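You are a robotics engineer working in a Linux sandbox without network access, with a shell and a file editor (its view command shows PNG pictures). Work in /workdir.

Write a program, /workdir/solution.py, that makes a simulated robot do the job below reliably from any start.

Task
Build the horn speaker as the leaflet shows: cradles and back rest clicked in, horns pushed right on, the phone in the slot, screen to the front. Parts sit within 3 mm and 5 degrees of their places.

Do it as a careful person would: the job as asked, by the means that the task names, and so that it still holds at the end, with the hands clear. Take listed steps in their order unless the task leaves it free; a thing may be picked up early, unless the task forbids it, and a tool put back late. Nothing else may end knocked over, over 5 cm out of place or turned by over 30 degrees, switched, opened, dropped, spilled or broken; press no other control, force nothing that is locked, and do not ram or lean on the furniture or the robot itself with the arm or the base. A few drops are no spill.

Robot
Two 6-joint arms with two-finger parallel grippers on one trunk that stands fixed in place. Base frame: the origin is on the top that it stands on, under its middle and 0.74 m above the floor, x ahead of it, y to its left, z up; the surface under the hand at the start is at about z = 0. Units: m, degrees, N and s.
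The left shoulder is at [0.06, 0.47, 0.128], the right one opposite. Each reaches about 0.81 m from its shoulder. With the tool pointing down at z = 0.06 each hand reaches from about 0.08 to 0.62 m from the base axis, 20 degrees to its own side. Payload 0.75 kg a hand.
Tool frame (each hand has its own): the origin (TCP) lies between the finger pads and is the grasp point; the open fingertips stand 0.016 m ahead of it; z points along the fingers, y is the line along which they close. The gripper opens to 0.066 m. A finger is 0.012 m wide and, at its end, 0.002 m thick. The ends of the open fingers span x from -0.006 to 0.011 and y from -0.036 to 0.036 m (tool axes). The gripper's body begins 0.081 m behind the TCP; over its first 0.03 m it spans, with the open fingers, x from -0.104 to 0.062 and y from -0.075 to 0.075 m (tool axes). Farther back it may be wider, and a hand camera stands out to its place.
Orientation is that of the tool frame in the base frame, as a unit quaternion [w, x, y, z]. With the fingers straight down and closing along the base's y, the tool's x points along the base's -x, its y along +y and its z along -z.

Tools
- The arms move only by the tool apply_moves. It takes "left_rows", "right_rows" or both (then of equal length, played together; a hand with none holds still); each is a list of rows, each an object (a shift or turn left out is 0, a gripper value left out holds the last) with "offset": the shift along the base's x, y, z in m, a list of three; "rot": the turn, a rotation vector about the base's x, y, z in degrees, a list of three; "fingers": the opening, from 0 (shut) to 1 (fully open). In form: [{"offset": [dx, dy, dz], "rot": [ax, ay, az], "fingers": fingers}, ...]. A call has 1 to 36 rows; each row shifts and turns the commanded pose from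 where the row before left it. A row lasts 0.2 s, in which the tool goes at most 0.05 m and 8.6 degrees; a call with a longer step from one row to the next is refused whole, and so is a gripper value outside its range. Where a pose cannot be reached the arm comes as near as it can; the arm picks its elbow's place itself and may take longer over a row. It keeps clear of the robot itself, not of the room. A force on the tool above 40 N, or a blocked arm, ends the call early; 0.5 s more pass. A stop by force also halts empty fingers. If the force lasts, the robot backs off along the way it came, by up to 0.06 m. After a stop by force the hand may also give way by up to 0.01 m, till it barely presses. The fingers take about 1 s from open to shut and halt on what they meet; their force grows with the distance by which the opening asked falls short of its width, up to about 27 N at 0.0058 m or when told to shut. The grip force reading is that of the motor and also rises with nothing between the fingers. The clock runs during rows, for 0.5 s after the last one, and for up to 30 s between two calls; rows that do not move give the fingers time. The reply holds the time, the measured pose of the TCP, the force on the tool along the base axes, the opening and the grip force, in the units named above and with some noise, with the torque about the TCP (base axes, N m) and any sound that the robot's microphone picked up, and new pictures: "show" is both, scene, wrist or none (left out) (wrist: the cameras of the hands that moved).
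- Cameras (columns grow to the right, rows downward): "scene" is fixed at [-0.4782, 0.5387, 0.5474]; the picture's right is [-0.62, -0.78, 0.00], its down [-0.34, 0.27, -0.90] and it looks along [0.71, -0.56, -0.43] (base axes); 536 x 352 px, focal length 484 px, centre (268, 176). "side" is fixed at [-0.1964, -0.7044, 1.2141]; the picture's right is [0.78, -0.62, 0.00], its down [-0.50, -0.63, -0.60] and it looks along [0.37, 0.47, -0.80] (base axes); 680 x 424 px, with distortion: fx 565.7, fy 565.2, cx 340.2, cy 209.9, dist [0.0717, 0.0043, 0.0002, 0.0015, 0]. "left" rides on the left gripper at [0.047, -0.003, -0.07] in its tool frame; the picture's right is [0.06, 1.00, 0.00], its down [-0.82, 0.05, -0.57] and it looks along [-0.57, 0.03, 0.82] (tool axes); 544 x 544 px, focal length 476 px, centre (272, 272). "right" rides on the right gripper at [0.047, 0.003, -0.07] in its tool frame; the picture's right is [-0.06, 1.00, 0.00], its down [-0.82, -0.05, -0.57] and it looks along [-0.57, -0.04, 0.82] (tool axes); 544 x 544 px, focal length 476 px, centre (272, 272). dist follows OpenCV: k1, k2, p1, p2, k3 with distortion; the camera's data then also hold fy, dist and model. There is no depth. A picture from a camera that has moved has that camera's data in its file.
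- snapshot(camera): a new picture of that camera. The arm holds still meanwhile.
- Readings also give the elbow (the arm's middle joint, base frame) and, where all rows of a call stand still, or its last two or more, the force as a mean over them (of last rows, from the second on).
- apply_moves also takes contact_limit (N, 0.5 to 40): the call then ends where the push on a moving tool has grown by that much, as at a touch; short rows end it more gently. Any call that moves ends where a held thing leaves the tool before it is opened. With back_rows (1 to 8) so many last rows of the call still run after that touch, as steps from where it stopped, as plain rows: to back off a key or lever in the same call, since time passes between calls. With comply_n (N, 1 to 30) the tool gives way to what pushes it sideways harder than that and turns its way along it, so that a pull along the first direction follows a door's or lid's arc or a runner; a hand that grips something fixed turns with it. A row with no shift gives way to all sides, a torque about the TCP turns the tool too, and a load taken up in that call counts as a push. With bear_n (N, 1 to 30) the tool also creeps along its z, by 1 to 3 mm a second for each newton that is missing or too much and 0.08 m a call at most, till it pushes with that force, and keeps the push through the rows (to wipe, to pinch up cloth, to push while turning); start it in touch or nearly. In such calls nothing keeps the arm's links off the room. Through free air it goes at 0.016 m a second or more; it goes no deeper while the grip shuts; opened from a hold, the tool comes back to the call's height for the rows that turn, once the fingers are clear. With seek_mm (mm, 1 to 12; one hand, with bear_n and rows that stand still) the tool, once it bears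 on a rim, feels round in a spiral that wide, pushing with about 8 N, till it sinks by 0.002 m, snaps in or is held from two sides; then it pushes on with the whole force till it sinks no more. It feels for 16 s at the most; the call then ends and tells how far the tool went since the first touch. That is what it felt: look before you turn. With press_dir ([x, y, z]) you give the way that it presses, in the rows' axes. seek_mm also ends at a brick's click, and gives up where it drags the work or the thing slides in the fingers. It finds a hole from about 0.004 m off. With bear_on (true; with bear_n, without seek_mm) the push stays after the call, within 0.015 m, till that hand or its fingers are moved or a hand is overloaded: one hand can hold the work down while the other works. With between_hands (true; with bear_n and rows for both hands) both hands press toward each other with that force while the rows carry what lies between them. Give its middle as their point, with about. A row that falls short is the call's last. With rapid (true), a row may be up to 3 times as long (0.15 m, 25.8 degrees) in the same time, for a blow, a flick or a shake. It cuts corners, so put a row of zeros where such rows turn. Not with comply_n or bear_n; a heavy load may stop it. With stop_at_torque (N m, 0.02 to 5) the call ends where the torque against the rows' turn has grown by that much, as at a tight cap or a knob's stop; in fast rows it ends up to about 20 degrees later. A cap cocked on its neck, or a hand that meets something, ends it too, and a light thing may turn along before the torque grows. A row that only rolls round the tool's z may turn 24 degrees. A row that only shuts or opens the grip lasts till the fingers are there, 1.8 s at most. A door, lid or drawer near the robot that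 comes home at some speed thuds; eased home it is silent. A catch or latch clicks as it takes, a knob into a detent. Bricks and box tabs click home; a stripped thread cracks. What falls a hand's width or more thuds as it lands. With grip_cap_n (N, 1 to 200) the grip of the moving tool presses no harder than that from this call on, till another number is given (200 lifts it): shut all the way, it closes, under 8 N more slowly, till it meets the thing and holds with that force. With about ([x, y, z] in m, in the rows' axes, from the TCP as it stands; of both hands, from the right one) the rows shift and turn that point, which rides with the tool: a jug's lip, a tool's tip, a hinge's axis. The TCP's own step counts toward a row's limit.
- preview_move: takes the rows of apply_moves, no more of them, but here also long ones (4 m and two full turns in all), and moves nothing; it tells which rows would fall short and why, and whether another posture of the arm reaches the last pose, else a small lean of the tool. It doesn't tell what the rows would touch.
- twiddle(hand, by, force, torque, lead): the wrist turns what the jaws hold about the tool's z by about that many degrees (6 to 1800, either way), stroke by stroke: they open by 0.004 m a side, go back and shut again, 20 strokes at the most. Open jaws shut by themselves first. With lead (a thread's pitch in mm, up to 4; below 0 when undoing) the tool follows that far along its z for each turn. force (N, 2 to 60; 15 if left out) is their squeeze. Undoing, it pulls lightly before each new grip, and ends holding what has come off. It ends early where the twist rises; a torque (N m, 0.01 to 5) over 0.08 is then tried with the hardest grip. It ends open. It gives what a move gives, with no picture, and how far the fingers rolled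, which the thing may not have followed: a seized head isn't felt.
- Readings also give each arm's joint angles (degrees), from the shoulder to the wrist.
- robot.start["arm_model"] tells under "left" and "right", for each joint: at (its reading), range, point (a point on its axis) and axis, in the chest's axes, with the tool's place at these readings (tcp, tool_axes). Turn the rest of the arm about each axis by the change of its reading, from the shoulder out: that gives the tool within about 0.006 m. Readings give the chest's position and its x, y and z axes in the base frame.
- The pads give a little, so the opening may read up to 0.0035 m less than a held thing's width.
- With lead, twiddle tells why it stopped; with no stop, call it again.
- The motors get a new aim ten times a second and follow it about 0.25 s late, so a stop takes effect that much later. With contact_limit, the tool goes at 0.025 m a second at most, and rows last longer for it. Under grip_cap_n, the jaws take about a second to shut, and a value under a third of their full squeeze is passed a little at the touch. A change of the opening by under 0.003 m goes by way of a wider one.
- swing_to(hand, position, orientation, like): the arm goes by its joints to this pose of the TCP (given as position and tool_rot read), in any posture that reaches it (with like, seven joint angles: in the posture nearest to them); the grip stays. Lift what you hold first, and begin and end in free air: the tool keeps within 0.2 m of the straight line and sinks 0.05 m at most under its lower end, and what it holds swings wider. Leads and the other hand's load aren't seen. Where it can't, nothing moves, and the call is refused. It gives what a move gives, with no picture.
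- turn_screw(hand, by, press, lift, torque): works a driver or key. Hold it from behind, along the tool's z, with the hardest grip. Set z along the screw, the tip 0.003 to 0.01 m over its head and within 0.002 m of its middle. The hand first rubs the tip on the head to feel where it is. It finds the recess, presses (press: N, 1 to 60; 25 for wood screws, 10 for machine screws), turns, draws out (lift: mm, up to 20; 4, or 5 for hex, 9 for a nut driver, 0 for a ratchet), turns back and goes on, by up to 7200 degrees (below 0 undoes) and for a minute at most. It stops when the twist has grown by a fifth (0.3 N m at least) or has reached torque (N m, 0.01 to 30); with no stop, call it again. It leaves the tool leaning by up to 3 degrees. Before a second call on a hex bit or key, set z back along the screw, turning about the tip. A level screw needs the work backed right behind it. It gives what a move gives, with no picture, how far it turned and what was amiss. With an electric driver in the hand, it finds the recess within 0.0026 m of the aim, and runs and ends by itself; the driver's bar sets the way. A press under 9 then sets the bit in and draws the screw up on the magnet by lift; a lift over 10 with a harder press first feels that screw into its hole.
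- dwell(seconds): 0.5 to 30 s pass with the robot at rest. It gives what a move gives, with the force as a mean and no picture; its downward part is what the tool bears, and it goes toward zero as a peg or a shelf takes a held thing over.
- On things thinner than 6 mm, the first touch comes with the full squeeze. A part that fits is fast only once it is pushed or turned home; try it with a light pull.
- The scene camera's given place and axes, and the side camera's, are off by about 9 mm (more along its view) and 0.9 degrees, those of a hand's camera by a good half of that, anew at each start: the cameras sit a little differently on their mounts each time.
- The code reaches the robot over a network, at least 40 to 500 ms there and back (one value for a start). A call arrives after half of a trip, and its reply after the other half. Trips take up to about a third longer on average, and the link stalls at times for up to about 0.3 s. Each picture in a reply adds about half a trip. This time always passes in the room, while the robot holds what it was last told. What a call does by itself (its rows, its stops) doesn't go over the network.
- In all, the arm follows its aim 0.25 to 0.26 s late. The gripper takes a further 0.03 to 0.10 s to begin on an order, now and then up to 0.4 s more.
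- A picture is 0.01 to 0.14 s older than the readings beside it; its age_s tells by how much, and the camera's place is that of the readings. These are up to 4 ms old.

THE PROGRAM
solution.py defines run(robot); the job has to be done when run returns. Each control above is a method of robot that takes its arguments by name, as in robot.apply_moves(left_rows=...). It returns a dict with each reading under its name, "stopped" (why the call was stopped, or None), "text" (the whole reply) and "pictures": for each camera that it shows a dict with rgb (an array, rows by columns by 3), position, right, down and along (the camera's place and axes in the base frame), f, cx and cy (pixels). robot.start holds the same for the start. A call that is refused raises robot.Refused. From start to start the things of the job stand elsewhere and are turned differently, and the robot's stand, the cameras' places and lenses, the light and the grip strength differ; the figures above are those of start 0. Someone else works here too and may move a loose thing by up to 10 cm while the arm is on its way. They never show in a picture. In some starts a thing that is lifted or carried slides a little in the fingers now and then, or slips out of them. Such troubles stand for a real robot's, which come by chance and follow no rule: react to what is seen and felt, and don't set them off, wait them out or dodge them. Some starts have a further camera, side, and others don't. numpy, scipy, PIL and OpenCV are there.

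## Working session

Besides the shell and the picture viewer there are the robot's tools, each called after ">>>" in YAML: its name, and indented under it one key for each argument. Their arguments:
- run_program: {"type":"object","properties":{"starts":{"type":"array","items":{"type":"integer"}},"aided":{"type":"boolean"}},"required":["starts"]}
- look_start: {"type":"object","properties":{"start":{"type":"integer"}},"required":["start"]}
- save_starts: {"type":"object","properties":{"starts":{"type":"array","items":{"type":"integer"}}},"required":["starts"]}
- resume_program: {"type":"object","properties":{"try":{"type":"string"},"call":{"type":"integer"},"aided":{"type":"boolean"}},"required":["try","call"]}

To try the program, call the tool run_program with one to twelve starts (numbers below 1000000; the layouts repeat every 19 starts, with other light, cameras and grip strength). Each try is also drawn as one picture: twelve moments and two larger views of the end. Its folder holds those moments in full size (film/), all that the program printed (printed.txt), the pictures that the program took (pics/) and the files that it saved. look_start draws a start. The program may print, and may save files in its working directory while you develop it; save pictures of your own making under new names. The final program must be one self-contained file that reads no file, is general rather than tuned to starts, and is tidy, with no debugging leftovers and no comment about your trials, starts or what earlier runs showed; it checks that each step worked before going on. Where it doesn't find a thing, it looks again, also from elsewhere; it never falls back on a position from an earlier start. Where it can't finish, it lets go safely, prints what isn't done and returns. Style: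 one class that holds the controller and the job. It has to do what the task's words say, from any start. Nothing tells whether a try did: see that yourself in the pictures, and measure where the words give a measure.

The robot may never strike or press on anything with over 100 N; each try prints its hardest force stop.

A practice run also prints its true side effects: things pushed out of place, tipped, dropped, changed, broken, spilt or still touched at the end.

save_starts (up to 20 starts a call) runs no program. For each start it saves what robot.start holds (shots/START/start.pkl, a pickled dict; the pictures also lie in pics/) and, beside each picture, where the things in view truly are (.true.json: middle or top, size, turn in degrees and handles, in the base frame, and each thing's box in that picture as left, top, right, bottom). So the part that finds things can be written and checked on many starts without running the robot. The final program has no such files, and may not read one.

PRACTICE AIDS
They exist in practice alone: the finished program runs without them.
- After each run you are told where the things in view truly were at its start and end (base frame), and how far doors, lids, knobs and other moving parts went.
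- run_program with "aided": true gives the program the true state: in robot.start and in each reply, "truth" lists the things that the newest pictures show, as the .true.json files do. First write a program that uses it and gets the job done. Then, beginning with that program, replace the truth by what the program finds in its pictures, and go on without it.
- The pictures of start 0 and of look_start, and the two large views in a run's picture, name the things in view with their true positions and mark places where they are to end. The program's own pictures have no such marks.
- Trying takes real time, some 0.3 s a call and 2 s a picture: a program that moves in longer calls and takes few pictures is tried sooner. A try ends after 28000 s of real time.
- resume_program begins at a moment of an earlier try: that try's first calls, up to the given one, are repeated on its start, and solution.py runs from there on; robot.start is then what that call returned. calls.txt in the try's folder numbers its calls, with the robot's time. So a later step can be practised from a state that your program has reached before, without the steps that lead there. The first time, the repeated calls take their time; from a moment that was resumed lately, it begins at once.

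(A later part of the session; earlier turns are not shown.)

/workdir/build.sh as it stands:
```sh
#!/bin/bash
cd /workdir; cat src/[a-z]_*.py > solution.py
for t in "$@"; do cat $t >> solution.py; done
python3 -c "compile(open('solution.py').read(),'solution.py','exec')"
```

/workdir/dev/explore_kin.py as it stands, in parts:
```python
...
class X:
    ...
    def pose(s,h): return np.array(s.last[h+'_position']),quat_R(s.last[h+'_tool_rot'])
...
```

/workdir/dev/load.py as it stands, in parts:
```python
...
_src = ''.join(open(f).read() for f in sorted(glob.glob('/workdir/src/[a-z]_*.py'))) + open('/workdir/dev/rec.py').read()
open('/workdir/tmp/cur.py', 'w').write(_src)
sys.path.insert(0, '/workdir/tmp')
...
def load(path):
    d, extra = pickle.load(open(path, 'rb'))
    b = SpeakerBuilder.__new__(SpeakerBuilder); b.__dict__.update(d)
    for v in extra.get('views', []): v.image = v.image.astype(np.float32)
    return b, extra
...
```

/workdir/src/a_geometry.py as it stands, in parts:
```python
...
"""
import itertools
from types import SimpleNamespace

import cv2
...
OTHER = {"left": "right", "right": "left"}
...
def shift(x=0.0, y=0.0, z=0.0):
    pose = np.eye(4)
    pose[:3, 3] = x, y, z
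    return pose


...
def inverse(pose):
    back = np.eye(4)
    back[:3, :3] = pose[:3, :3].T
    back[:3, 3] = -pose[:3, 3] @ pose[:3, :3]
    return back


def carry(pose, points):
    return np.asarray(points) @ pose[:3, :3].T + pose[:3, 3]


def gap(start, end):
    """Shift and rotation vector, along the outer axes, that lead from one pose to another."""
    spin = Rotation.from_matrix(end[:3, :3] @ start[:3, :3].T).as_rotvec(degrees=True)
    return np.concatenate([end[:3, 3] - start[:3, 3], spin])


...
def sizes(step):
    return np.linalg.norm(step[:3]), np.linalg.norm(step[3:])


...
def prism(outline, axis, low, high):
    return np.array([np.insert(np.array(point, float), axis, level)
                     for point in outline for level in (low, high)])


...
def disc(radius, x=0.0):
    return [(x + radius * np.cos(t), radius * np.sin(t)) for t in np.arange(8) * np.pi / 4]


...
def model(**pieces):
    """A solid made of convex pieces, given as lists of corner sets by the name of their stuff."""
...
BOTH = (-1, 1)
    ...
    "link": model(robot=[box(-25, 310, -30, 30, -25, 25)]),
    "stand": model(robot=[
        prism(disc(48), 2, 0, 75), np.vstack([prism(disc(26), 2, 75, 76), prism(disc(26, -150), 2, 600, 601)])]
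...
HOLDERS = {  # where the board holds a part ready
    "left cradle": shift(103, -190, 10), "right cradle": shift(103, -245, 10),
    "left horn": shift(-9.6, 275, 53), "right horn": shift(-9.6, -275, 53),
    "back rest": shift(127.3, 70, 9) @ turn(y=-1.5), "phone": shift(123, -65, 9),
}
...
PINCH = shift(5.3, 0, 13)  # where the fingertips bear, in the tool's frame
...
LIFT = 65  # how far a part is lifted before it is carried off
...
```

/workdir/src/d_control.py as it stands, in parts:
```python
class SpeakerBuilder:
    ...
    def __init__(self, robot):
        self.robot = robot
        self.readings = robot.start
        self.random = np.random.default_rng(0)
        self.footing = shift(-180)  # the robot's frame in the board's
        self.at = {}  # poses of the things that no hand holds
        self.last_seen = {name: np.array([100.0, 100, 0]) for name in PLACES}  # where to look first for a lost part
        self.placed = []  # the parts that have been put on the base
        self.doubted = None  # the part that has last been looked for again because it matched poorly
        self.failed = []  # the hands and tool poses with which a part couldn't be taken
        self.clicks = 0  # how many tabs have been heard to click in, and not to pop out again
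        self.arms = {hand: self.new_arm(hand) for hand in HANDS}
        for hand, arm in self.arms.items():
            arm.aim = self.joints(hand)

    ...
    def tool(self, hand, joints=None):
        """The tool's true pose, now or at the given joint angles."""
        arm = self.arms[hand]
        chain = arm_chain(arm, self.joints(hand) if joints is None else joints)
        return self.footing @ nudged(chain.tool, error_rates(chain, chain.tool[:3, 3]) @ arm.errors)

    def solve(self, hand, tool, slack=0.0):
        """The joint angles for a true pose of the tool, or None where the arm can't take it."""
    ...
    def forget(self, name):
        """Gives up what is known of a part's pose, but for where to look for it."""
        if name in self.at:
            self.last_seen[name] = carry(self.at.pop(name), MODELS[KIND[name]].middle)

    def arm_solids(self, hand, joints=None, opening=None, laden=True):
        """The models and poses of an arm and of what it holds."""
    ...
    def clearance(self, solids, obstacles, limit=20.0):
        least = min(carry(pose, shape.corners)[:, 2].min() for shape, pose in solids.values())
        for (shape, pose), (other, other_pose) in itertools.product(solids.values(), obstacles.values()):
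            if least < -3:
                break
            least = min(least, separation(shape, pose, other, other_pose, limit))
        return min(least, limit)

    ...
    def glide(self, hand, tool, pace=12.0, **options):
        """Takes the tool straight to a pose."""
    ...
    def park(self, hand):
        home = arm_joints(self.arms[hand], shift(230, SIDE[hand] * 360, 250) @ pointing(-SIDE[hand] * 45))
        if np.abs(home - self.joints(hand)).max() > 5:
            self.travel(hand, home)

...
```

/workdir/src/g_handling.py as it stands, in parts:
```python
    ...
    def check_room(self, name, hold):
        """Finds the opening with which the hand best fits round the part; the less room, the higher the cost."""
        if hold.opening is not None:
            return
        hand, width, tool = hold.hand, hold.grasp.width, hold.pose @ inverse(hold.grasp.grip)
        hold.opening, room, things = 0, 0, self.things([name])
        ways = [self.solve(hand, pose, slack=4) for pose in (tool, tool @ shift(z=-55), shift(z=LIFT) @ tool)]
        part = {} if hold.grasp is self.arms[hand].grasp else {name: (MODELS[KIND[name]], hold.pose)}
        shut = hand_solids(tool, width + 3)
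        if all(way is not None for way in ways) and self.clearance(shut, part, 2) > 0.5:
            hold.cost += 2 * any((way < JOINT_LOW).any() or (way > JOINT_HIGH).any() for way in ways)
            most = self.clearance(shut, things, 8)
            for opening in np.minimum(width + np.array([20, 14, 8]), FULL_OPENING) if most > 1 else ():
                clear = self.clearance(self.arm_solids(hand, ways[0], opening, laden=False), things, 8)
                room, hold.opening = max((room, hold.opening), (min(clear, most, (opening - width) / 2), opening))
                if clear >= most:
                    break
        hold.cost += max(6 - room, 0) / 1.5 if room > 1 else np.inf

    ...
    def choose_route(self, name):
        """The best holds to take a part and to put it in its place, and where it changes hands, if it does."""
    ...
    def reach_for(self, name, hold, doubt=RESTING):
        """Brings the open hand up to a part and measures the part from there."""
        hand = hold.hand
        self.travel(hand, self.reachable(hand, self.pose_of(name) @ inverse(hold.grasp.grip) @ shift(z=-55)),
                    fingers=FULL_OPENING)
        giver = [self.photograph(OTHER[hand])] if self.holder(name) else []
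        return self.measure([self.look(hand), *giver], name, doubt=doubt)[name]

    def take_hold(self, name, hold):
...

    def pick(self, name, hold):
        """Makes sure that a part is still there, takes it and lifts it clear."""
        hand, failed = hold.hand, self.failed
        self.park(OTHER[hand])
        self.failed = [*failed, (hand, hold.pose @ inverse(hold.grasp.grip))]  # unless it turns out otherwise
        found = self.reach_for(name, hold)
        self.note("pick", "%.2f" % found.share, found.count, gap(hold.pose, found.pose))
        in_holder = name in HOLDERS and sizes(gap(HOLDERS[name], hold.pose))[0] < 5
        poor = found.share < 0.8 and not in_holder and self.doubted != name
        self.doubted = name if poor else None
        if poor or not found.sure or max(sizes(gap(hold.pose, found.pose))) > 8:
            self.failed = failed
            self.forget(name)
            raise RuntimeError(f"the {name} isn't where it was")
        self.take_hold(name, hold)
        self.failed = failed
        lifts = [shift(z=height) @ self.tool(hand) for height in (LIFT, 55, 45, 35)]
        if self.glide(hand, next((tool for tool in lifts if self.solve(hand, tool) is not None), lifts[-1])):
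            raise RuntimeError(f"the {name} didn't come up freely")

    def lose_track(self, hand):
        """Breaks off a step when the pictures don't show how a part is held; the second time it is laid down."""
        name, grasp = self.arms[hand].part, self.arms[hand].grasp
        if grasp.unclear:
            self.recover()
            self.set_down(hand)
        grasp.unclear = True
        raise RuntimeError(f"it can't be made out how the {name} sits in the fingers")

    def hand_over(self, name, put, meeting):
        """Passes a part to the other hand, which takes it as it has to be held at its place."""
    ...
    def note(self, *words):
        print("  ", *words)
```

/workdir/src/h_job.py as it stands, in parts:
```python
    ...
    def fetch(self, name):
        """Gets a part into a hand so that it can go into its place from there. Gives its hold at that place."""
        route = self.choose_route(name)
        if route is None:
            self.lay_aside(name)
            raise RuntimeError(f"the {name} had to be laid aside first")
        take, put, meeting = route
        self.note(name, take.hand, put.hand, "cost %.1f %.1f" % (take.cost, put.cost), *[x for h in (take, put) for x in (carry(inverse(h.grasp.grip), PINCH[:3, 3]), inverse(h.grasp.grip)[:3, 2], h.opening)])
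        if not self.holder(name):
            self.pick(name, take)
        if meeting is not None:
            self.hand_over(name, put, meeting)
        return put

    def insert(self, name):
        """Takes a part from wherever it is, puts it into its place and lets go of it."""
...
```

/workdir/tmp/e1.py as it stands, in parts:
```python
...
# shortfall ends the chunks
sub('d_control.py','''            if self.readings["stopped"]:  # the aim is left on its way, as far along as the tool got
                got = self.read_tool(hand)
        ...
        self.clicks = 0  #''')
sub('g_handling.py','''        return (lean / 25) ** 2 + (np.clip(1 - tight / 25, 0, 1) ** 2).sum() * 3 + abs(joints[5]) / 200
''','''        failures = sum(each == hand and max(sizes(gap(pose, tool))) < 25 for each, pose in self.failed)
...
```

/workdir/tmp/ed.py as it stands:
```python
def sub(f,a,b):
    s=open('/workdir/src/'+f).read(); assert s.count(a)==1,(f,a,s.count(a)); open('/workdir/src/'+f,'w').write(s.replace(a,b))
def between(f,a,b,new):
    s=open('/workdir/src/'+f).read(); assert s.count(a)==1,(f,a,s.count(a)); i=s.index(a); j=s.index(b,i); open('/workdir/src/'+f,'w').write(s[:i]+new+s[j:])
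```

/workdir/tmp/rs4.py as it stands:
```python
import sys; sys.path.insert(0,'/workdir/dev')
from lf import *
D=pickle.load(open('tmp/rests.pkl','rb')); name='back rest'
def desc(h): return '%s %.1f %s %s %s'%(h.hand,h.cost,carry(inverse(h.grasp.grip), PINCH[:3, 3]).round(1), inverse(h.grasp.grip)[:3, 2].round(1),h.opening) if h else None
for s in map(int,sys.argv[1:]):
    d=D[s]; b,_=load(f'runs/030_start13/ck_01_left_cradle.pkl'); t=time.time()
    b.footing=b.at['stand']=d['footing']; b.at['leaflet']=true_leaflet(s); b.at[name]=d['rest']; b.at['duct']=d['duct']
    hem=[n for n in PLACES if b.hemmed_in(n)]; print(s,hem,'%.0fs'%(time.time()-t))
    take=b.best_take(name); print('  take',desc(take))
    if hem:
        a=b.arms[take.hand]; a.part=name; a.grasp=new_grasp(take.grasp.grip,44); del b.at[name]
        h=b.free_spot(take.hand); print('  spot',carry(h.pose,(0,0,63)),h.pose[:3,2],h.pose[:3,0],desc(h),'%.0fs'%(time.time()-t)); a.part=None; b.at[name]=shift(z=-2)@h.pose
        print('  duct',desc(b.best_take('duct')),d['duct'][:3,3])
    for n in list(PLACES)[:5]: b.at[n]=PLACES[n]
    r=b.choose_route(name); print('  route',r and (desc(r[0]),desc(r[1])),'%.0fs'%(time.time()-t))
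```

```bash
cd /workdir && cat > tmp/e2.py <<'EOF'
import sys; sys.path.insert(0,'/workdir/tmp')
from ed import *
sub('a_geometry.py','import itertools\n','import itertools\nfrom contextlib import contextmanager\n')
between('a_geometry.py','    "stand": model(robot=[','}\n\nKIND','''    "stand": model(robot=[  # with the margin that the robot keeps from itself
        prism(disc(48), 2, 0, 75), np.vstack([prism(disc(46), 2, 75, 76), prism(disc(46, -150), 2, 600, 601)])]
        + [prism(disc(radius), 2, 0, top) + (60, b * 470, 0) for b in BOTH for radius, top in ((105, 20), (80, 150))]),
''')
between('g_handling.py','    def pick(','    def lose_track(','''    @contextmanager
    def trying(self, hold):
        """Remembers a hold that fails, so that another one is preferred the next time."""
        try:
            yield
        except RuntimeError:
            self.failed.append((hold.hand, hold.pose @ inverse(hold.grasp.grip)))
            raise

    def pick(self, name, hold):
        """Makes sure that a part is still there, takes it and lifts it clear."""
        hand = hold.hand
        self.park(OTHER[hand])
        with self.trying(hold):
            found = self.reach_for(name, hold)
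        self.note("pick", "%.2f" % found.share, found.count, gap(hold.pose, found.pose))
        in_holder = name in HOLDERS and sizes(gap(HOLDERS[name], hold.pose))[0] < 5
        poor = found.share < 0.8 and not in_holder and self.doubted != name
        self.doubted = name if poor else None
        if poor or not found.sure or max(sizes(gap(hold.pose, found.pose))) > 8:
            self.forget(name)
            raise RuntimeError(f"the {name} isn't where it was")
        with self.trying(hold):
            self.take_hold(name, hold)
        lifts = [shift(z=height) @ self.tool(hand) for height in (LIFT, 55, 45, 35)]
        if self.glide(hand, next((tool for tool in lifts if self.solve(hand, tool) is not None), lifts[-1])):
            raise RuntimeError(f"the {name} didn't come up freely")

''')
sub('h_job.py','''            self.hand_over(name, put, meeting)
''','''            with self.trying(put):
                self.hand_over(name, put, meeting)
''')
sub('d_control.py','''        self.failed = []  # the hands and tool poses with which a part couldn't be taken
''','''        self.failed = []  # the hands and tool poses of the holds that have failed
''')
EOF
python3 tmp/e2.py && sed -i 's/^    b = SpeakerBuilder.__new__(SpeakerBuilder); b.__dict__.update(d)$/    b = SpeakerBuilder.__new__(SpeakerBuilder); b.failed = []; b.__dict__.update(d)/' dev/load.py && cat > tmp/r13.py <<'EOF'
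import sys; sys.path.insert(0,'/workdir/dev')
from load import *
def desc(h): return '%s %.1f %s %s %s tool z %s'%(h.hand,h.cost,carry(inverse(h.grasp.grip), PINCH[:3, 3]).round(1), inverse(h.grasp.grip)[:3, 2].round(1),h.opening,(h.pose@inverse(h.grasp.grip))[:3,2]) if h else None
b,_=load('runs/031_start13/ck_08_back_rest.pkl')
print(b.at['back rest'])
for k in range(3):
    t=time.time(); r=b.choose_route('back rest'); print(r and (desc(r[0]),desc(r[1]),r[2] is not None),time.time()-t)
    if r: b.failed.append((r[0].hand,r[0].pose@inverse(r[0].grasp.grip)))
EOF
python3 tmp/r13.py; python3 tmp/rs4.py 1 13 2 15 16 18
```

```text
[[   0.     -1.     -0.   -133.78]
 [   0.26    0.     -0.97  240.95]
 [   0.97    0.      0.26    2.87]
 [   0.      0.      0.      1.  ]]
('left 3.3 [ 0.  0. 65.] [-0.5  0.  -0.9] 64.0 tool z [ 0.    0.71 -0.7 ]', 'left 3.4 [ 0.  0. 65.] [-0.5  0.  -0.9] 58.0 tool z [-0.5   0.   -0.87]', False) 2.9540562629699707
('left 0.1 [ 0.  0. 65.] [-1.   0.  -0.2] 64.0 tool z [-0.   -0.08 -1.  ]', 'right 1.6 [ 0.  0. 95.] [ 0.2  0.  -1. ] 64.0 tool z [ 0.17 -0.   -0.98]', True) 3.739469051361084
('left 1.4 [ 0.  0. 26.] [-0.9  0.  -0.3] 58.0 tool z [-0.    0.09 -1.  ]', 'right 1.6 [ 0.  0. 95.] [ 0.2  0.  -1. ] 64.0 tool z [ 0.17 -0.   -0.98]', True) 4.373900651931763
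1 ['back rest'] 13s
  take right 2.1 [ 0.  0. 80.] [-0.9  0.  -0.3] 64.0
  spot [-130.   -273.22   20.51] [0.   0.97 0.25] [-0.   -0.25  0.97] right 1.1 [ 0.  0. 80.] [-0.9  0.  -0.3] 64.0 16s
  duct left 0.4 [ 0.  0. -2.] [ 0.  0. -1.] 64.0 [ -4.02 150.11  35.  ]
  route ('right 0.1 [ 0.  0. 65.] [-1.   0.  -0.2] 64.0', 'left 1.5 [ 0.  0. 95.] [ 0.2  0.  -1. ] 64.0') 21s
13 ['back rest'] 11s
  take left 2.8 [ 0.  0. 40.] [-1.  0.  0.] 58.0
  spot [-130.  170.   31.] [-0. -1.  0.] [0. 0. 1.] left 2.0 [ 0.  0. 40.] [-1.  0.  0.] 64.0 14s
  duct left 0.2 [ 0.  0. -2.] [ 0.  0. -1.] 64.0 [103.35 260.21  35.  ]
  route ('left 0.0 [-0.  0. 65.] [-1.  0.  0.] 64.0', 'right 1.6 [ 0.  0. 95.] [ 0.2  0.  -1. ] 64.0') 17s
2 [] 6s
  take left 1.3 [ 0.  0. 40.] [-1.  0.  0.] 64.0
  route ('right 1.6 [ 0.  0. 52.] [-1.   0.   0.2] 64.0', 'left 1.3 [ 0.  0. 95.] [ 0.  0. -1.] 64.0') 10s
15 [] 6s
  take left 0.1 [ 0.  0. 65.] [-1.  0. -0.] 64.0
  route ('left 0.1 [ 0.  0. 65.] [-1.  0. -0.] 64.0', 'right 1.4 [ 0.  0. 95.] [ 0.  0. -1.] 64.0') 10s
16 [] 7s
  take left 0.8 [ 0.  0. 80.] [-0.9  0.   0.3] 58.0
  route ('left 1.1 [ 0.  0. 40.] [-0.9  0.   0.3] 64.0', 'right 1.6 [ 0.  0. 95.] [ 0.2  0.  -1. ] 64.0') 10s
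18 [] 9s
  take left 1.1 [ 0.  0. 40.] [-1.  0.  0.] 58.0
  route ('left 2.3 [ 0.  0. 40.] [-1.   0.  -0.2] 52.0', 'right 1.7 [ 0.  0. 95.] [ 0.2  0.  -1. ] 64.0') 14s
```

```bash
cd /workdir && cat > tmp/e3.py <<'EOF'
import sys; sys.path.insert(0,'/workdir/tmp')
from ed import *
sub('g_handling.py','''            most = self.clearance(shut, things, 8)
''','''            most = self.clearance(shut, things, 8)
            if most > 1:
                most = min(most, self.clearance(self.arm_solids(hand, ways[1], width + 8, laden=False), things, 8))
''')
EOF
python3 tmp/e3.py; python3 tmp/r13.py;  python3 tmp/rs4.py 1 13 2 15 16 18
```

```text
[[   0.     -1.     -0.   -133.78]
 [   0.26    0.     -0.97  240.95]
 [   0.97    0.      0.26    2.87]
 [   0.      0.      0.      1.  ]]
('left 0.1 [ 0.  0. 65.] [-1.   0.  -0.2] 64.0 tool z [-0.   -0.08 -1.  ]', 'right 1.6 [ 0.  0. 95.] [ 0.2  0.  -1. ] 64.0 tool z [ 0.17 -0.   -0.98]', True) 3.3195974826812744
('left 1.4 [ 0.  0. 26.] [-0.9  0.  -0.3] 58.0 tool z [-0.    0.09 -1.  ]', 'right 1.6 [ 0.  0. 95.] [ 0.2  0.  -1. ] 64.0 tool z [ 0.17 -0.   -0.98]', True) 3.873181104660034
('left 3.1 [ 0.  0. 65.] [-1.   0.  -0.2] 64.0 tool z [-0.   -0.08 -1.  ]', 'right 1.6 [ 0.  0. 95.] [ 0.2  0.  -1. ] 64.0 tool z [ 0.17 -0.   -0.98]', True) 4.818163633346558
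1 ['back rest'] 13s
  take right 2.1 [ 0.  0. 80.] [-0.9  0.  -0.3] 64.0
  spot [-130.   -273.22   20.51] [0.   0.97 0.25] [-0.   -0.25  0.97] right 1.1 [ 0.  0. 80.] [-0.9  0.  -0.3] 64.0 16s
  duct left 0.4 [ 0.  0. -2.] [ 0.  0. -1.] 64.0 [ -4.02 150.11  35.  ]
  route ('right 0.1 [ 0.  0. 65.] [-1.   0.  -0.2] 64.0', 'left 1.5 [ 0.  0. 95.] [ 0.2  0.  -1. ] 64.0') 21s
13 ['back rest'] 13s
  take left 2.8 [ 0.  0. 40.] [-1.  0.  0.] 58.0
  spot [-130.  170.   31.] [-0. -1.  0.] [0. 0. 1.] left 2.0 [ 0.  0. 40.] [-1.  0.  0.] 64.0 18s
  duct left 0.2 [ 0.  0. -2.] [ 0.  0. -1.] 64.0 [103.35 260.21  35.  ]
  route ('left 0.0 [-0.  0. 65.] [-1.  0.  0.] 64.0', 'right 1.6 [ 0.  0. 95.] [ 0.2  0.  -1. ] 64.0') 21s
2 [] 10s
  take left 1.3 [ 0.  0. 40.] [-1.  0.  0.] 64.0
  route ('right 1.6 [ 0.  0. 52.] [-1.   0.   0.2] 64.0', 'left 1.3 [ 0.  0. 95.] [ 0.  0. -1.] 64.0') 16s
15 [] 9s
  take left 0.1 [ 0.  0. 65.] [-1.  0. -0.] 64.0
  route ('left 0.1 [ 0.  0. 65.] [-1.  0. -0.] 64.0', 'right 1.4 [ 0.  0. 95.] [ 0.  0. -1.] 64.0') 13s
16 [] 7s
  take left 0.8 [ 0.  0. 80.] [-0.9  0.   0.3] 58.0
  route ('left 1.1 [ 0.  0. 40.] [-0.9  0.   0.3] 64.0', 'right 1.6 [ 0.  0. 95.] [ 0.2  0.  -1. ] 64.0') 11s
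18 [] 9s
  take left 1.1 [ 0.  0. 40.] [-1.  0.  0.] 58.0
  route ('left 2.3 [ 0.  0. 40.] [-1.   0.  -0.2] 52.0', 'right 1.7 [ 0.  0. 95.] [ 0.2  0.  -1. ] 64.0') 13s
```

```bash
cd /workdir && cp -r src tmp/src_bak6
./build.sh dev/rec.py dev/t1.py
```

```text
(no output)
```

>>> run_program:
  starts: [32,21,31,34,23,24,19,22,25,27]

```text
start 32: the program ran to its end; ended at 1154 s after 451 calls; force stops 0; side effects: none; picture: runs/033_start32/film.png
truly, at the start (base frame, m): grey sound duct middle [0.283, 0.315, 0.035], turned -72.0 degrees; orange horn middle [0.171, 0.33, 0.053], turned -90.0 degrees; orange horn middle [0.171, -0.22, 0.053], turned -90.0 degrees; teal phone middle [0.303, -0.01, 0.071], turned -90.0 degrees; notched cradle middle [0.283, -0.135, 0.04], turned -90.0 degrees; notched cradle middle [0.283, -0.19, 0.04], turned -90.0 degrees; padded back rest middle [0.276, 0.017, 0.019], turned -4.0 degrees; speaker parts board middle [0.215, 0.055, 0.022], turned -90.0 degrees; slotted speaker base middle [0.18, 0.055, 0.015], turned -90.0 degrees; speaker leaflet middle [0.459, -0.04, 0.133], turned -86.0 degrees
truly, at the end (base frame, m): grey sound duct middle [0.18, 0.057, 0.069], turned -90.0 degrees; orange horn middle [0.18, 0.148, 0.068], turned 180.0 degrees; orange horn middle [0.179, -0.034, 0.068], turned 0.0 degrees; teal phone middle [0.181, 0.058, 0.112], turned -90.0 degrees; notched cradle middle [0.18, 0.1, 0.043], turned 90.0 degrees; notched cradle middle [0.18, 0.014, 0.043], turned -90.0 degrees; padded back rest middle [0.202, 0.057, 0.076], turned -91.0 degrees; slotted speaker base middle [0.18, 0.057, 0.015], turned -90.0 degrees; speaker parts board middle [0.215, 0.057, 0.022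], turned -90.0 degrees; speaker leaflet middle [0.459, -0.04, 0.133], turned -86.0 degrees
 0.48  0.06  0.15] [0.86 4.61 1.3 ] False 3
   slide [ 1.66 -2.29 27.96 -0.74 -0.01  0.22] [-1.06 -3.91 -2.3 ] False 2
   slide [ 0.86 -3.18 21.36 -0.9   0.19 -0.09] [-0.57 -3.51 -1.8 ] True 2
   slide [ 1.29 -2.72 13.46 -0.98  0.11 -0.1 ] [ 0.01 -1.   -1.8 ] True 2
   slide [ 1.19  1.62  0.05 -0.17  0.09 -0.19] [1.46 4.41 4.4 ] True 1
   glance [ 0.97  1.48  0.02 -0.09  0.17 -0.02]
   result 0.85 [ 1.78  2.94  0.42  0.01 -0.19 -0.09] t 946 clicks 1
checkpoint 10_fast call 367
   cpu 175 t 946
   inspect 1 
      left cradle [ 0.12  2.05  0.24 -4.24 -0.    0.11] 
      right cradle [ 0.27 -0.14  0.11  0.39  0.04 -0.14] 
      duct [ 0.82  2.93  0.34  0.22 -0.03  0.05] 
      left horn [ 0.49  4.79 -0.66 -2.15  0.05  0.25] 
      right horn [ 0.29 -3.17 -1.87  3.31  0.03  0.22] 
      back rest [ 0.04  0.17 -0.47 -0.11 -0.06 -0.71] 
      phone [ 1.66  2.56  0.35  0.2  -0.06 -0.02]
   press [3.75 2.28] [0.83 3.12 0.63] [-0.09  1.57  0.14] [-0.44 -3.64  1.47] 2
   press [0.64 0.82] [0.72 1.48 0.4 ] [0.04 2.74 0.81] [-0.48 -3.2   0.67] 1
   press [ 0.29 -1.2 ] [0.2  1.48 0.44] [0.08 2.81 1.33] [-0.17 -3.5   0.46] 2
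   press [ 0.41 -1.45] [0.04 1.41 0.4 ] [-0.18  2.67  0.35] [-0.49 -4.32  0.35] 2
   press [ 0.3  -1.41] [0.21 0.75 0.32] [0.2  2.5  0.81] [-0.31 -1.12  3.64] 1
   press [ 0.04 -1.23] [0.36 0.42 0.33] [0.06 1.86 0.12] [ 0.92  1.6  -1.51] 1
   press [-0.26 -0.67] [-0.08  0.16  0.34] [-0.36  1.46  0.22] [-0.08  1.32 -0.91] 1
   inspect 1 
      left cradle [-0.09 -0.14  0.2   0.03 -0.04  0.04] 
      right cradle [-0.17  0.25  0.13 -0.74  0.01 -0.19] 
      duct [-0.45 -0.1   0.21 -0.07 -0.03 -0.39] 
      left horn [-0.61 -0.42 -0.51 -0.07  0.03 -0.  ] 
      right horn [-1.25 -0.36 -0.89  2.16 -0.01 -0.23] 
      back rest [ 0.07  0.35 -0.67  0.02 -0.05 -0.83] 
      phone [ 0.47  0.58  0.19 -0.07 -0.04 -0.41]
   click right duct 2 [0.16 0.04 0.26] [-0.64  3.57  2.13] 2
   click right duct 3.5 [0.05 0.14 0.26] [-0.76  3.22  4.13] 3
   shut [-0.06  0.04 -0.14] [-0.01  1.98  0.77] 3
   off 3
   inspect 3 
      left cradle [ 0.    0.1   0.17 -0.05 -0.03 -0.04] 
      right cradle [ 0.01  0.01  0.11  0.03  0.02 -0.18] 
      duct [-0.24  0.2   0.15 -0.02 -0.01 -0.33] 
      left horn [-0.52 -0.01 -0.46 -0.29  0.02 -0.02] 
      right horn [-1.06 -0.57 -0.94  1.85  0.02 -0.28] 
      back rest [ 0.06  0.24 -0.58  0.02 -0.03 -0.79] 
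      phone [ 0.67  0.84  0.13 -0.02 -0.02 -0.32]
checkpoint 11_end call 450
   cpu 198 t 1147
The horn speaker is built.

start 21: the program ran to its end; ended at 996 s after 381 calls; force stops 0; side effects: none; picture: runs/033_start21/film.png
truly, at the start (base frame, m): grey sound duct middle [0.375, 0.335, 0.028], turned -178.0 degrees; orange horn middle [0.17, 0.33, 0.053], turned -90.0 degrees; orange horn middle [0.171, -0.22, 0.053], turned -90.0 degrees; teal phone middle [0.303, -0.01, 0.071], turned -90.0 degrees; notched cradle middle [0.283, -0.135, 0.04], turned -90.0 degrees; notched cradle middle [0.283, -0.19, 0.04], turned -90.0 degrees; padded back rest middle [0.289, 0.071, 0.02], turned 92.0 degrees; speaker leaflet middle [0.462, 0.024, 0.133], turned -93.0 degrees; speaker parts board middle [0.215, 0.055, 0.022], turned -90.0 degrees; slotted speaker base middle [0.18, 0.055, 0.015], turned -90.0 degrees; wallet parts board middle [0.343, 0.235, -0.198], turned -90.0 degrees
truly, at the end (base frame, m): grey sound duct middle [0.18, 0.056, 0.069], turned 90.0 degrees; orange horn middle [0.18, 0.147, 0.068], turned 180.0 degrees; orange horn middle [0.18, -0.036, 0.068], turned 0.0 degrees; teal phone middle [0.18, 0.056, 0.112], turned -90.0 degrees; notched cradle middle [0.18, 0.099, 0.043], turned 90.0 degrees; notched cradle middle [0.18, 0.013, 0.043], turned -90.0 degrees; padded back rest middle [0.202, 0.056, 0.076], turned -90.0 degrees; slotted speaker base middle [0.18, 0.056, 0.015], turned -90.0 degrees; speaker parts board middle [0.215, 0.055, 0.022], turned -90.0 degrees; speaker leaflet middle [0.462, 0.024, 0.133], turned -93.0 degrees
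nt 07_back_rest call 264
   cpu 130 t 664
   back rest right left cost 1.6 1.4 [ 0.  0. 52.] [-0.98  0.    0.17] 64.0 [ 0.  0. 95.] [ 0.  0. -1.] 64.0
   pick 0.88 100 [-0.36  0.27  0.37 -0.15  0.21 -0.36]
   meet 0.67 207 [-0.75  2.56  4.73 -0.73  1.11  0.59]
   present 0.74 462 [ 1.13 -0.45  1.26  0.28 -0.33 -0.28] [0.78 0.86 0.96]
   above [-2.4  -0.21  1.99]
   touch [-3.19 -0.87 -1.01] [-0.27 -0.34  1.88]
   touch [-1.54 -2.65 -3.68] [ 0.62 -0.57  2.23]
   push [-0.21 -1.91 -4.98] [ 0.56 -2.49  1.69] [-6.69  0.24  0.06]
   upright [-0.62  0.22 -0.41 -0.18  0.31 -0.3 ] [-0.05 -1.16  3.32] 3
   result 0.74 [-0.08  0.08 -0.57  0.09  0.4  -0.23] t 796 clicks 3
checkpoint 08_phone call 313
   cpu 150 t 796
   phone left left cost 0.3 0.2 [ 0. -0. 98.] [ 0.   -0.17 -0.98] 28.0 [ 0. -0. 98.] [ 0.   -0.17 -0.98] 28.0
   pick 0.78 83 [ 0.71 -0.98 -1.5   0.18 -0.21  0.15]
   present 0.71 503 [ 1.39  0.13 -2.15 -0.05 -0.05 -0.12] [0.93 0.9  0.93]
   above [ 1.15  0.13 44.61 -0.01 -0.12  0.03]
   slide [-0.41  1.92 36.07  0.31  0.2   0.01] [-0.1 -0.  -1.9] False 3
   slide [-0.    1.32 25.2   0.16 -0.15 -0.07] [0.9 0.2 0. ] False 3
   slide [-0.08  1.05 14.21 -0.16 -0.19 -0.  ] [ 0.3 -0.6 -0.1] False 3
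   slide [-0.57 -0.12  4.13 -0.34  0.27 -0.01] [ 0.  -1.   0.2] False 3
   slide [ 0.89  0.16  0.26 -0.33 -0.06  0.15] [0.19 2.2  2.7 ] False 3
   glance [ 0.42 -0.26  0.04 -0.66  0.19 -0.03]
   result 0.74 [ 0.66  0.81  0.31  0.05  0.14 -0.13] t 889 clicks 1
checkpoint 09_fast call 350
   cpu 165 t 889
   inspect 1 
      left cradle [ 0.01  0.08  0.06  0.02 -0.16 -0.05] 
      right cradle [ 0.04  0.11  0.23  0.16 -0.06  0.22] 
      duct [-0.04  0.51  0.07 -0.01 -0.06 -0.02] 
      left horn [ 0.07  0.52 -0.79 -1.28  0.07 -0.07] 
      right horn [ 0.06 -0.57 -1.14  2.03 -0.02  0.14] 
      back rest [ 0.04  0.16 -0.51  0.14 -0.1  -0.26] 
      phone [ 0.6   0.65  0.04 -0.01 -0.   -0.1 ]
   click left duct 2 [-0.27  0.34  0.12] [-0.25 -0.08  3.32] 3
   shut [-0.8   0.31 -0.55] [0.1  0.07 1.65] 3
   off 3
   inspect 3 
      left cradle [ 0.02  0.07  0.11 -0.02 -0.1  -0.08] 
      right cradle [ 0.05  0.07  0.18  0.01 -0.04  0.28] 
      duct [-0.01  0.42  0.08 -0.01 -0.03 -0.01] 
      left horn [ 0.09  0.49 -0.83 -1.36  0.1  -0.04] 
      right horn [ 0.09 -0.68 -1.16  2.09  0.01  0.14] 
      back rest [ 0.06  0.14 -0.51  0.09 -0.11 -0.25] 
      phone [ 0.62  0.55  0.05 -0.03  0.01 -0.08]
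checkpoint 10_end call 380
   cpu 176 t 988
The horn speaker is built.

start 31: the program ran to its end; ended at 1126 s after 399 calls; force stops 0; side effects: none; picture: runs/033_start31/film.png
truly, at the start (base frame, m): grey sound duct middle [0.293, 0.3, 0.035], turned -90.0 degrees; orange horn middle [0.171, 0.33, 0.053], turned -90.0 degrees; orange horn middle [0.171, -0.22, 0.053], turned -90.0 degrees; teal phone middle [0.303, -0.01, 0.071], turned -90.0 degrees; notched cradle middle [0.283, -0.135, 0.04], turned -90.0 degrees; notched cradle middle [0.283, -0.19, 0.04], turned -90.0 degrees; padded back rest middle [0.309, 0.088, 0.072], turned 94.0 degrees; speaker leaflet middle [0.484, 0.034, 0.133], turned -81.0 degrees; speaker parts board middle [0.215, 0.055, 0.022], turned -90.0 degrees; slotted speaker base middle [0.18, 0.055, 0.015], turned -90.0 degrees
truly, at the end (base frame, m): grey sound duct middle [0.179, 0.056, 0.069], turned -90.0 degrees; orange horn middle [0.18, 0.148, 0.068], turned -180.0 degrees; orange horn middle [0.18, -0.037, 0.068], turned 0.0 degrees; teal phone middle [0.179, 0.055, 0.112], turned -90.0 degrees; notched cradle middle [0.179, 0.098, 0.043], turned 90.0 degrees; notched cradle middle [0.179, 0.012, 0.043], turned -90.0 degrees; padded back rest middle [0.201, 0.055, 0.076], turned -90.0 degrees; slotted speaker base middle [0.179, 0.055, 0.015], turned -90.0 degrees; speaker parts board middle [0.215, 0.055, 0.022], turned -90.0 degrees; speaker leaflet middle [0.484, 0.034, 0.133], turned -81.0 degrees
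ack_rest call 293
   cpu 163 t 795
   hunt back rest [130.6   34.16  69.85] [ 0.08 -0.    1.  ] 0.83 0.61 916
   back rest left left cost 1.6 1.4 [ 0.  0. 95.] [ 0.  0. -1.] 64.0 [ 0.  0. 95.] [ 0.  0. -1.] 64.0
   pick 0.73 140 [ 2.08 -0.21 -2.03 -0.14 -1.54  0.62]
   present 0.76 481 [-2.68 -0.1  -2.52 -0.07 -1.88  0.11] [0.85 0.85 0.91]
   above [-2.91  0.76  1.7 ]
   touch [-3.06 -0.13 -3.08] [ 0.37 -0.2   0.74]
   push [ 0.63  0.92 -4.  ] [ 0.23 -0.34 -0.47] [-6.11 -0.12  0.15]
   upright [-0.26  0.36 -0.6  -0.3  -0.01  0.  ] [-0.45  0.15  3.26] 3
   result 0.78 [-0.19  0.22 -0.57  0.07  0.34  0.04] t 915 clicks 3
checkpoint 11_phone call 333
   cpu 186 t 915
   phone left left cost 0.1 0.1 [ 0.  0. 98.] [ 0. -0. -1.] 28.0 [ 0.  0. 98.] [ 0. -0. -1.] 28.0
   pick 0.84 81 [ 5.59 -2.68 -1.24 -1.2  -2.4   0.14]
   present 0.79 602 [ 2.82  0.01 -1.69 -0.    1.17 -0.37] [0.92 0.9  0.89]
   above [ 1.1   1.89 44.36  0.14 -0.24  0.2 ]
   slide [ 1.14  1.54 41.11 -0.27 -0.16  0.24] [ 0.5 -0.7  3.6] True 3
   slide [-0.04  5.79 40.79  0.54  0.01  0.17] [-0.98  3.21 -2.4 ] True 1
   glance [-0.41  5.54 39.17  0.55  0.23 -0.56]
   feel [ 0.44  1.33 29.87 -0.26  0.23 -0.74] [-0.1  -0.35 -0.14] 1
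   slide [-1.81  5.62  5.94  1.42  0.67 -0.54] [ 0.8 -0.3  0.1] False 1
   slide [-1.13 -0.99 -0.23 -0.29  0.08 -0.07] [ 1.48 -3.41  0.  ] False 1
   glance [ 0.02  0.26  0.37  0.38 -0.58 -0.08]
   result 0.68 [-0.02 -0.52 -0.3   0.06 -0.07 -0.12] t 1025 clicks 1
checkpoint 12_fast call 370
   cpu 207 t 1025
   inspect 1 
      left cradle [-0.08  0.09  0.03 -0.2  -0.15  0.11] 
      right cradle [-0.08 -0.38 -0.07  0.36 -0.08  0.2 ] 
      duct [-0.07  0.08  0.09  0.04 -0.08  0.19] 
      left horn [-0.11  1.96 -1.32 -2.47  0.01  0.12] 
      right horn [ 0.22 -1.45 -1.31  2.42 -0.07  0.11] 
      back rest [ 0.01  0.04 -0.55  0.08 -0.05 -0.09] 
      phone [-0.54 -1.    0.09  0.03 -0.04  0.37]
   click right duct 2 [-0.93  0.19 -0.66] [0.03 0.4  4.28] 3
   shut [-1.54 -1.28 -1.8 ] [ 0.18 -2.57  0.65] 3
   off 3
   inspect 3 
      left cradle [-0.02  0.02  0.09  0.03 -0.13  0.1 ] 
      right cradle [-0.09 -0.05 -0.04  0.1  -0.05  0.18] 
      duct [-0.04  0.18  0.14  0.05 -0.12  0.15] 
      left horn [-0.03  2.02 -1.29 -2.51 -0.03  0.07] 
      right horn [ 0.12 -1.28 -1.32  2.5  -0.03  0.04] 
      back rest [-0.04  0.   -0.53  0.05 -0.11 -0.11] 
      phone [-0.59 -0.9   0.15  0.03 -0.11  0.35]
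checkpoint 13_end call 398
   cpu 219 t 1119
The horn speaker is built.

start 34: the program ran to its end; ended at 704 s after 266 calls; force stops 0; side effects: none; picture: runs/033_start34/film.png
truly, at the start (base frame, m): grey sound duct middle [0.235, 0.166, 0.035], turned 14.0 degrees; orange horn middle [0.17, 0.28, 0.053], turned -90.0 degrees; orange horn middle [0.171, -0.27, 0.053], turned -90.0 degrees; teal phone middle [0.303, -0.06, 0.071], turned -90.0 degrees; notched cradle middle [0.283, -0.185, 0.04], turned -90.0 degrees; notched cradle middle [0.283, -0.24, 0.04], turned -90.0 degrees; padded back rest middle [0.304, 0.069, 0.033], turned -172.0 degrees; speaker leaflet middle [0.476, -0.017, 0.133], turned -93.0 degrees; speaker parts board middle [0.215, 0.005, 0.022], turned -90.0 degrees; slotted speaker base middle [0.18, 0.005, 0.015], turned -90.0 degrees
truly, at the end (base frame, m): grey sound duct middle [0.179, 0.005, 0.069], turned -90.0 degrees; orange horn middle [0.18, 0.096, 0.068], turned 180.0 degrees; orange horn middle [0.178, -0.086, 0.068], turned 0.0 degrees; teal phone middle [0.303, -0.06, 0.071], turned -90.0 degrees; notched cradle middle [0.179, 0.048, 0.043], turned -90.0 degrees; notched cradle middle [0.179, -0.037, 0.043], turned -90.0 degrees; padded back rest middle [0.304, 0.069, 0.033], turned -172.0 degrees; slotted speaker base middle [0.18, 0.005, 0.015], turned -90.0 degrees; speaker parts board middle [0.215, 0.005, 0.022], turned -90.0 degrees
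 -0.7   -0.29  -0.06   0.02]
   before [ -0.82 -36.87  -1.03  -0.04   0.18  -0.07]
   before [ -0.22 -34.78  -0.32  -0.04   0.18  -0.06]
   on 27.75 [  0.85 -29.48  -0.58  -0.25   0.22  -0.23] [-0.96  0.09 69.22] [ 0.2  -1.12  0.03] 0
   on 19.75 [ -0.19 -21.31   0.68   0.04   0.15  -0.46] [-0.87 -0.82 69.09] [-0.74 -2.49 -0.59] 0
   on 9 [ -0.59 -10.09  -0.12  -0.12   0.17  -0.37] [-0.87 -0.28 68.99] [-0.14 -3.1   0.02] 0
   on 0.5 [-0.6  -4.45 -0.08 -0.16  0.09 -0.29] [-0.95  1.77 69.28] [-0.43 -3.12  0.25] 0
   result 0.92 [-0.94 -1.12 -1.39  2.4  -0.11 -0.19] t 502 clicks 0
checkpoint 06_fast call 192
   cpu 125 t 502
   inspect 0 
      left cradle [-0.09  0.38 -0.07 -0.25  0.06 -0.06] 
      right cradle [-0.32 -0.01  0.03  0.21  0.05  0.06] 
      duct [-0.5  -0.    0.01 -0.07  0.03 -0.01] 
      left horn [-0.1   2.77 -1.43 -2.49  0.05 -0.03] 
      right horn [-1.1  -1.   -1.23  2.42 -0.03 -0.12]
   press [1.76 0.7 ] [-0.59 -0.55  0.34] [-0.39  1.18  0.22] [-0.44 -1.97 -0.12] 0
   press [1.57 0.33] [-0.18 -0.67  0.12] [-0.53  2.28  0.01] [-0.37 -1.79 -0.03] 0
   press [-1.22 -0.09] [-0.03 -0.31  0.11] [-0.52  4.05 -0.43] [ 0.11 -2.12  0.09] 0
   press [-0.74  0.08] [-0.08 -0.68  0.1 ] [ 1.35 -2.66 -0.14] [-0.16 -0.96 -0.09] 0
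   inspect 0 
      left cradle [-0.28 -0.52 -0.03  0.93  0.07 -0.13] 
      right cradle [-0.32  0.5   0.09 -0.81  0.01  0.05] 
      duct [-0.16 -0.21  0.09 -0.02  0.   -0.26] 
      left horn [ 0.04 -0.37 -0.64 -0.94  0.03 -0.11] 
      right horn [-0.95 -0.35 -1.13  2.38 -0.05 -0.  ]
Trying again: there is no room to press on the duct.
checkpoint 07_fast call 245
   cpu 135 t 627
   inspect 0 
      left cradle [-0.29 -0.55  0.02  0.94  0.09 -0.17] 
      right cradle [-0.31  0.54  0.15 -0.91 -0.    0.06] 
      duct [-0.15 -0.17  0.09 -0.04  0.02 -0.26] 
      left horn [ 0.03 -0.33 -0.67 -0.95  0.06 -0.09] 
      right horn [-0.94 -0.31 -1.08  2.35 -0.02 -0.02]
Trying again: there is no room to press on the duct.
checkpoint 08_fast call 255
   cpu 137 t 662
   inspect 0 
      left cradle [-0.3  -0.56  0.07  0.87  0.07 -0.19] 
      right cradle [-0.3   0.53  0.18 -0.83  0.01  0.09] 
      duct [-0.16 -0.18  0.11 -0.04 -0.   -0.25] 
      left horn [ 0.01 -0.35 -0.63 -0.94  0.05 -0.08] 
      right horn [-0.94 -0.31 -1.09  2.37 -0.06  0.  ]
Giving up: there is no room to press on the duct.
checkpoint 09_end call 265
   cpu 139 t 697
Not done: the back rest isn't mounted; the phone isn't mounted; a tab isn't clicked in.

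start 23: the program ran to its end; ended at 935 s after 368 calls; force stops 0; side effects: none; picture: runs/033_start23/film.png
truly, at the start (base frame, m): grey sound duct middle [0.152, 0.124, 0.035], turned 176.0 degrees; orange horn middle [0.171, 0.23, 0.053], turned -90.0 degrees; orange horn middle [0.171, -0.32, 0.053], turned -90.0 degrees; teal phone middle [0.303, -0.11, 0.071], turned -90.0 degrees; notched cradle middle [0.283, -0.235, 0.04], turned -90.0 degrees; notched cradle middle [0.283, -0.29, 0.04], turned -90.0 degrees; padded back rest middle [0.293, 0.025, 0.073], turned -90.0 degrees; speaker leaflet middle [0.477, -0.036, 0.133], turned -88.0 degrees; speaker parts board middle [0.215, -0.045, 0.022], turned -90.0 degrees; slotted speaker base middle [0.18, -0.045, 0.015], turned -90.0 degrees
truly, at the end (base frame, m): grey sound duct middle [0.18, -0.045, 0.069], turned 90.0 degrees; orange horn middle [0.18, 0.047, 0.068], turned -180.0 degrees; orange horn middle [0.18, -0.137, 0.068], turned 0.0 degrees; teal phone middle [0.18, -0.046, 0.112], turned -90.0 degrees; notched cradle middle [0.18, -0.002, 0.043], turned -90.0 degrees; notched cradle middle [0.18, -0.088, 0.043], turned -90.0 degrees; padded back rest middle [0.202, -0.045, 0.076], turned -90.0 degrees; slotted speaker base middle [0.18, -0.045, 0.015], turned -90.0 degrees; speaker parts board middle [0.215, -0.045, 0.022], turned -90.0 degrees; speaker leaflet middle [0.477, -0.036, 0.133], turned -88.0 degrees
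 cost 1.3 1.4 [ 0.  0. 95.] [ 0.  0. -1.] 64.0 [ 0.  0. 95.] [ 0.  0. -1.] 64.0
   pick 0.80 139 [ 0.13  0.11  0.22  0.07 -0.18 -0.1 ]
   present 0.68 424 [ 0.29 -0.79 -0.44  0.39  0.11 -0.31] [0.81 0.91 0.97]
   above [-2.55  0.12  1.52]
   touch [-8.04 -1.1  -0.05] [-0.55  1.7  -0.11]
   touch [-7.82  0.04 -3.23] [ 0.53 -0.17  2.91]
   push [-5.34  0.18 -3.32] [ 0.18 -0.19  2.5 ] [-7.13 -0.08 -0.18]
   push [-1.9   0.38 -3.44] [ 0.32 -1.84  3.03] [-6.57  0.15 -0.07]
   push [ 0.86  0.39 -3.82] [-0.9  -1.97  0.68] [-6.11  0.15 -0.31]
   upright [-0.03  0.41 -0.06 -0.65 -0.18 -0.18] [-1.41  0.91  3.24] 3
   result 0.78 [-0.09  0.17 -0.6   0.04  0.11 -0.3 ] t 733 clicks 3
checkpoint 08_phone call 302
   cpu 138 t 733
   phone right right cost 0.2 0.1 [ 0.  0. 98.] [ 0.  0. -1.] 28.0 [ 0.  0. 98.] [ 0.  0. -1.] 28.0
   pick 0.77 68 [-1.89  2.06 -0.36  1.13  0.93  0.03]
   present 0.79 517 [ 2.04 -1.16 -0.46  0.57  1.05  0.09] [0.96 0.92 0.95]
   above [ 1.48 -1.94 45.24 -0.17 -0.1  -0.2 ]
   slide [-1.3  -1.11 37.59 -0.01  0.06  0.12] [ 1.1  1.  -0.1] False 3
   slide [-0.15 -1.09 25.59  0.07 -0.01  0.48] [-0.   0.7 -0.2] False 3
   slide [ 0.7  -0.94 14.41  0.25 -0.16 -0.47] [0.8 0.7 0.9] False 3
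   slide [-1.3   0.31  5.46  0.32  0.09  0.18] [ 0.5 -0.4  0.5] False 3
   slide [-1.03 -0.91  0.6  -0.08  0.17  0.21] [ 1.   0.  -0.2] False 3
   glance [ 0.2  -1.53 -0.09 -0.38 -0.34  0.04]
   result 0.78 [ 0.18 -1.44  0.04 -0.59 -0.75 -0.29] t 828 clicks 1
checkpoint 09_fast call 337
   cpu 156 t 828
   inspect 1 
      left cradle [-0.02  0.03  0.02 -0.1  -0.12 -0.03] 
      right cradle [ 0.01 -0.03  0.11 -0.05 -0.08  0.09] 
      duct [-0.46 -0.27  0.03  0.03 -0.09 -0.08] 
      left horn [-0.31  0.89 -1.3  -2.47 -0.04  0.04] 
      right horn [-0.28 -0.87 -1.29  2.36  0.03  0.  ] 
      back rest [-0.    0.03 -0.52  0.03 -0.09 -0.33] 
      phone [-0.64 -0.73  0.03  0.02 -0.07 -0.34]
   click left duct 2 [-0.32  0.83 -0.32] [-0.52  0.23  2.77] 3
   shut [-0.73  0.74 -2.19] [0.07 0.3  1.11] 3
   off 3
   inspect 3 
      left cradle [-0.04  0.05  0.01 -0.07 -0.1  -0.01] 
      right cradle [ 0.   -0.05  0.07  0.01 -0.09  0.08] 
      duct [-0.44 -0.26  0.08  0.03 -0.06 -0.08] 
      left horn [-0.25  0.95 -1.31 -2.53 -0.05  0.04] 
      right horn [-0.27 -1.03 -1.29  2.47  0.04  0.01] 
      back rest [ 0.01  0.04 -0.55  0.02 -0.07 -0.34] 
      phone [-0.61 -0.73  0.08  0.02 -0.03 -0.34]
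checkpoint 10_end call 367
   cpu 169 t 927
The horn speaker is built.

start 24: the program ran to its end; ended at 956 s after 399 calls; force stops 0; side effects: none; picture: runs/033_start24/film.png
truly, at the start (base frame, m): grey sound duct middle [0.293, 0.2, 0.035], turned -90.0 degrees; orange horn middle [0.17, 0.23, 0.053], turned -90.0 degrees; orange horn middle [0.171, -0.32, 0.053], turned -90.0 degrees; teal phone middle [0.303, -0.11, 0.071], turned -90.0 degrees; notched cradle middle [0.283, -0.235, 0.04], turned -90.0 degrees; notched cradle middle [0.283, -0.29, 0.04], turned -90.0 degrees; padded back rest middle [0.293, 0.025, 0.073], turned -90.0 degrees; speaker leaflet middle [0.487, -0.028, 0.133], turned -90.0 degrees; speaker parts board middle [0.215, -0.045, 0.022], turned -90.0 degrees; slotted speaker base middle [0.18, -0.045, 0.015], turned -90.0 degrees
truly, at the end (base frame, m): grey sound duct middle [0.18, -0.046, 0.069], turned -89.0 degrees; orange horn middle [0.18, 0.046, 0.068], turned 180.0 degrees; orange horn middle [0.181, -0.137, 0.068], turned 0.0 degrees; teal phone middle [0.18, -0.047, 0.112], turned -89.0 degrees; notched cradle middle [0.18, -0.002, 0.043], turned -90.0 degrees; notched cradle middle [0.18, -0.088, 0.043], turned -90.0 degrees; padded back rest middle [0.202, -0.045, 0.076], turned -90.0 degrees; slotted speaker base middle [0.18, -0.045, 0.015], turned -90.0 degrees; speaker parts board middle [0.215, -0.045, 0.022], turned -90.0 degrees; speaker leaflet middle [0.487, -0.028, 0.133], turned -90.0 degrees
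 [ 0.  0. 95.] [ 0.  0. -1.] 64.0 [ 0.  0. 95.] [ 0.  0. -1.] 64.0
   pick 0.70 108 [-0.61  0.22 -0.58  0.13  0.25 -0.12]
   present 0.73 445 [-0.91  0.29 -1.4  -0.18 -0.5  -0.18] [0.86 0.89 0.99]
   above [-1.6   0.61  3.23]
   touch [-3.39 -0.58 -3.92] [-0.07 -0.68  1.74]
   push [ 0.49  0.12 -4.24] [-0.3  -0.81  0.81] [-6.75  0.17  0.22]
   upright [ 0.04  0.61 -0.21 -0.28  0.05  0.01] [-1.72  2.49  3.47] 3
   result 0.75 [ 0.04  0.49  0.94  0.26 -0.32 -0.11] t 742 clicks 2
checkpoint 09_phone call 324
   cpu 146 t 742
   phone right right cost 0.2 0.1 [ 0.  0. 98.] [ 0.  0. -1.] 28.0 [ 0.  0. 98.] [ 0.  0. -1.] 28.0
   pick 0.75 100 [-1.98  0.72 -1.51 -0.01  1.11 -0.47]
   present 0.76 549 [ 0.86  0.   -2.22 -0.06  0.1  -0.06] [0.96 0.92 0.92]
   above [ 0.23 -0.1  45.05 -0.11  0.2   0.13]
   slide [-0.61 -1.3  33.55 -0.27  0.21 -0.19] [1.05 4.69 0.  ] False 2
   slide [-0.9  -1.54 22.85 -0.03  0.12  0.14] [ 1.84  3.68 -0.7 ] False 2
   slide [-0.97 -0.9   9.15 -0.11  0.05 -0.01] [ 0.6  -0.31  0.3 ] False 1
   slide [ 0.1  -1.71  0.15 -0.11  0.04  0.32] [-0.7   0.11  0.6 ] True 0
   glance [-0.29 -3.49  0.18 -0.6   0.07  0.46]
   result 0.68 [ 0.28 -2.75  0.14 -0.3  -0.21  0.93] t 826 clicks 0
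checkpoint 10_fast call 356
   cpu 161 t 826
   inspect 0 
      left cradle [ 0.07  0.07  0.11 -0.24 -0.05 -0.26] 
      right cradle [ 0.05 -0.23  0.16  0.36  0.06  0.19] 
      duct [ 0.2  -1.09  0.14 -0.02 -0.07  0.36] 
      left horn [ 0.08  1.04 -1.25 -2.47 -0.04 -0.24] 
      right horn [ 0.9  -1.07 -1.13  2.34 -0.04  0.07] 
      back rest [-0.12  0.28  0.66  0.04 -0.24  0.03] 
      phone [-0.08 -1.99  0.14  0.01 -0.01  0.85]
   click left duct 2 [-0.75 -3.23 -0.4 ] [-0.09  1.69  3.57] 2
   click left duct 3.5 [-0.6  -4.03 -0.21] [ 0.29 -0.28  4.48] 2
   click left duct 5 [-0.48 -4.33 -0.31] [-0.17 -0.65  5.72] 2
   shut [-1.62 -3.97 -3.36] [-0.05 -1.17  1.62] 2
   off 2
   click left back rest 2 [-1.48 -0.01 -0.47] [-0.25 -0.43  3.01] 3
   shut [-1.62  0.41 -3.01] [-0.22 -0.62  1.92] 3
   off 3
   inspect 3 
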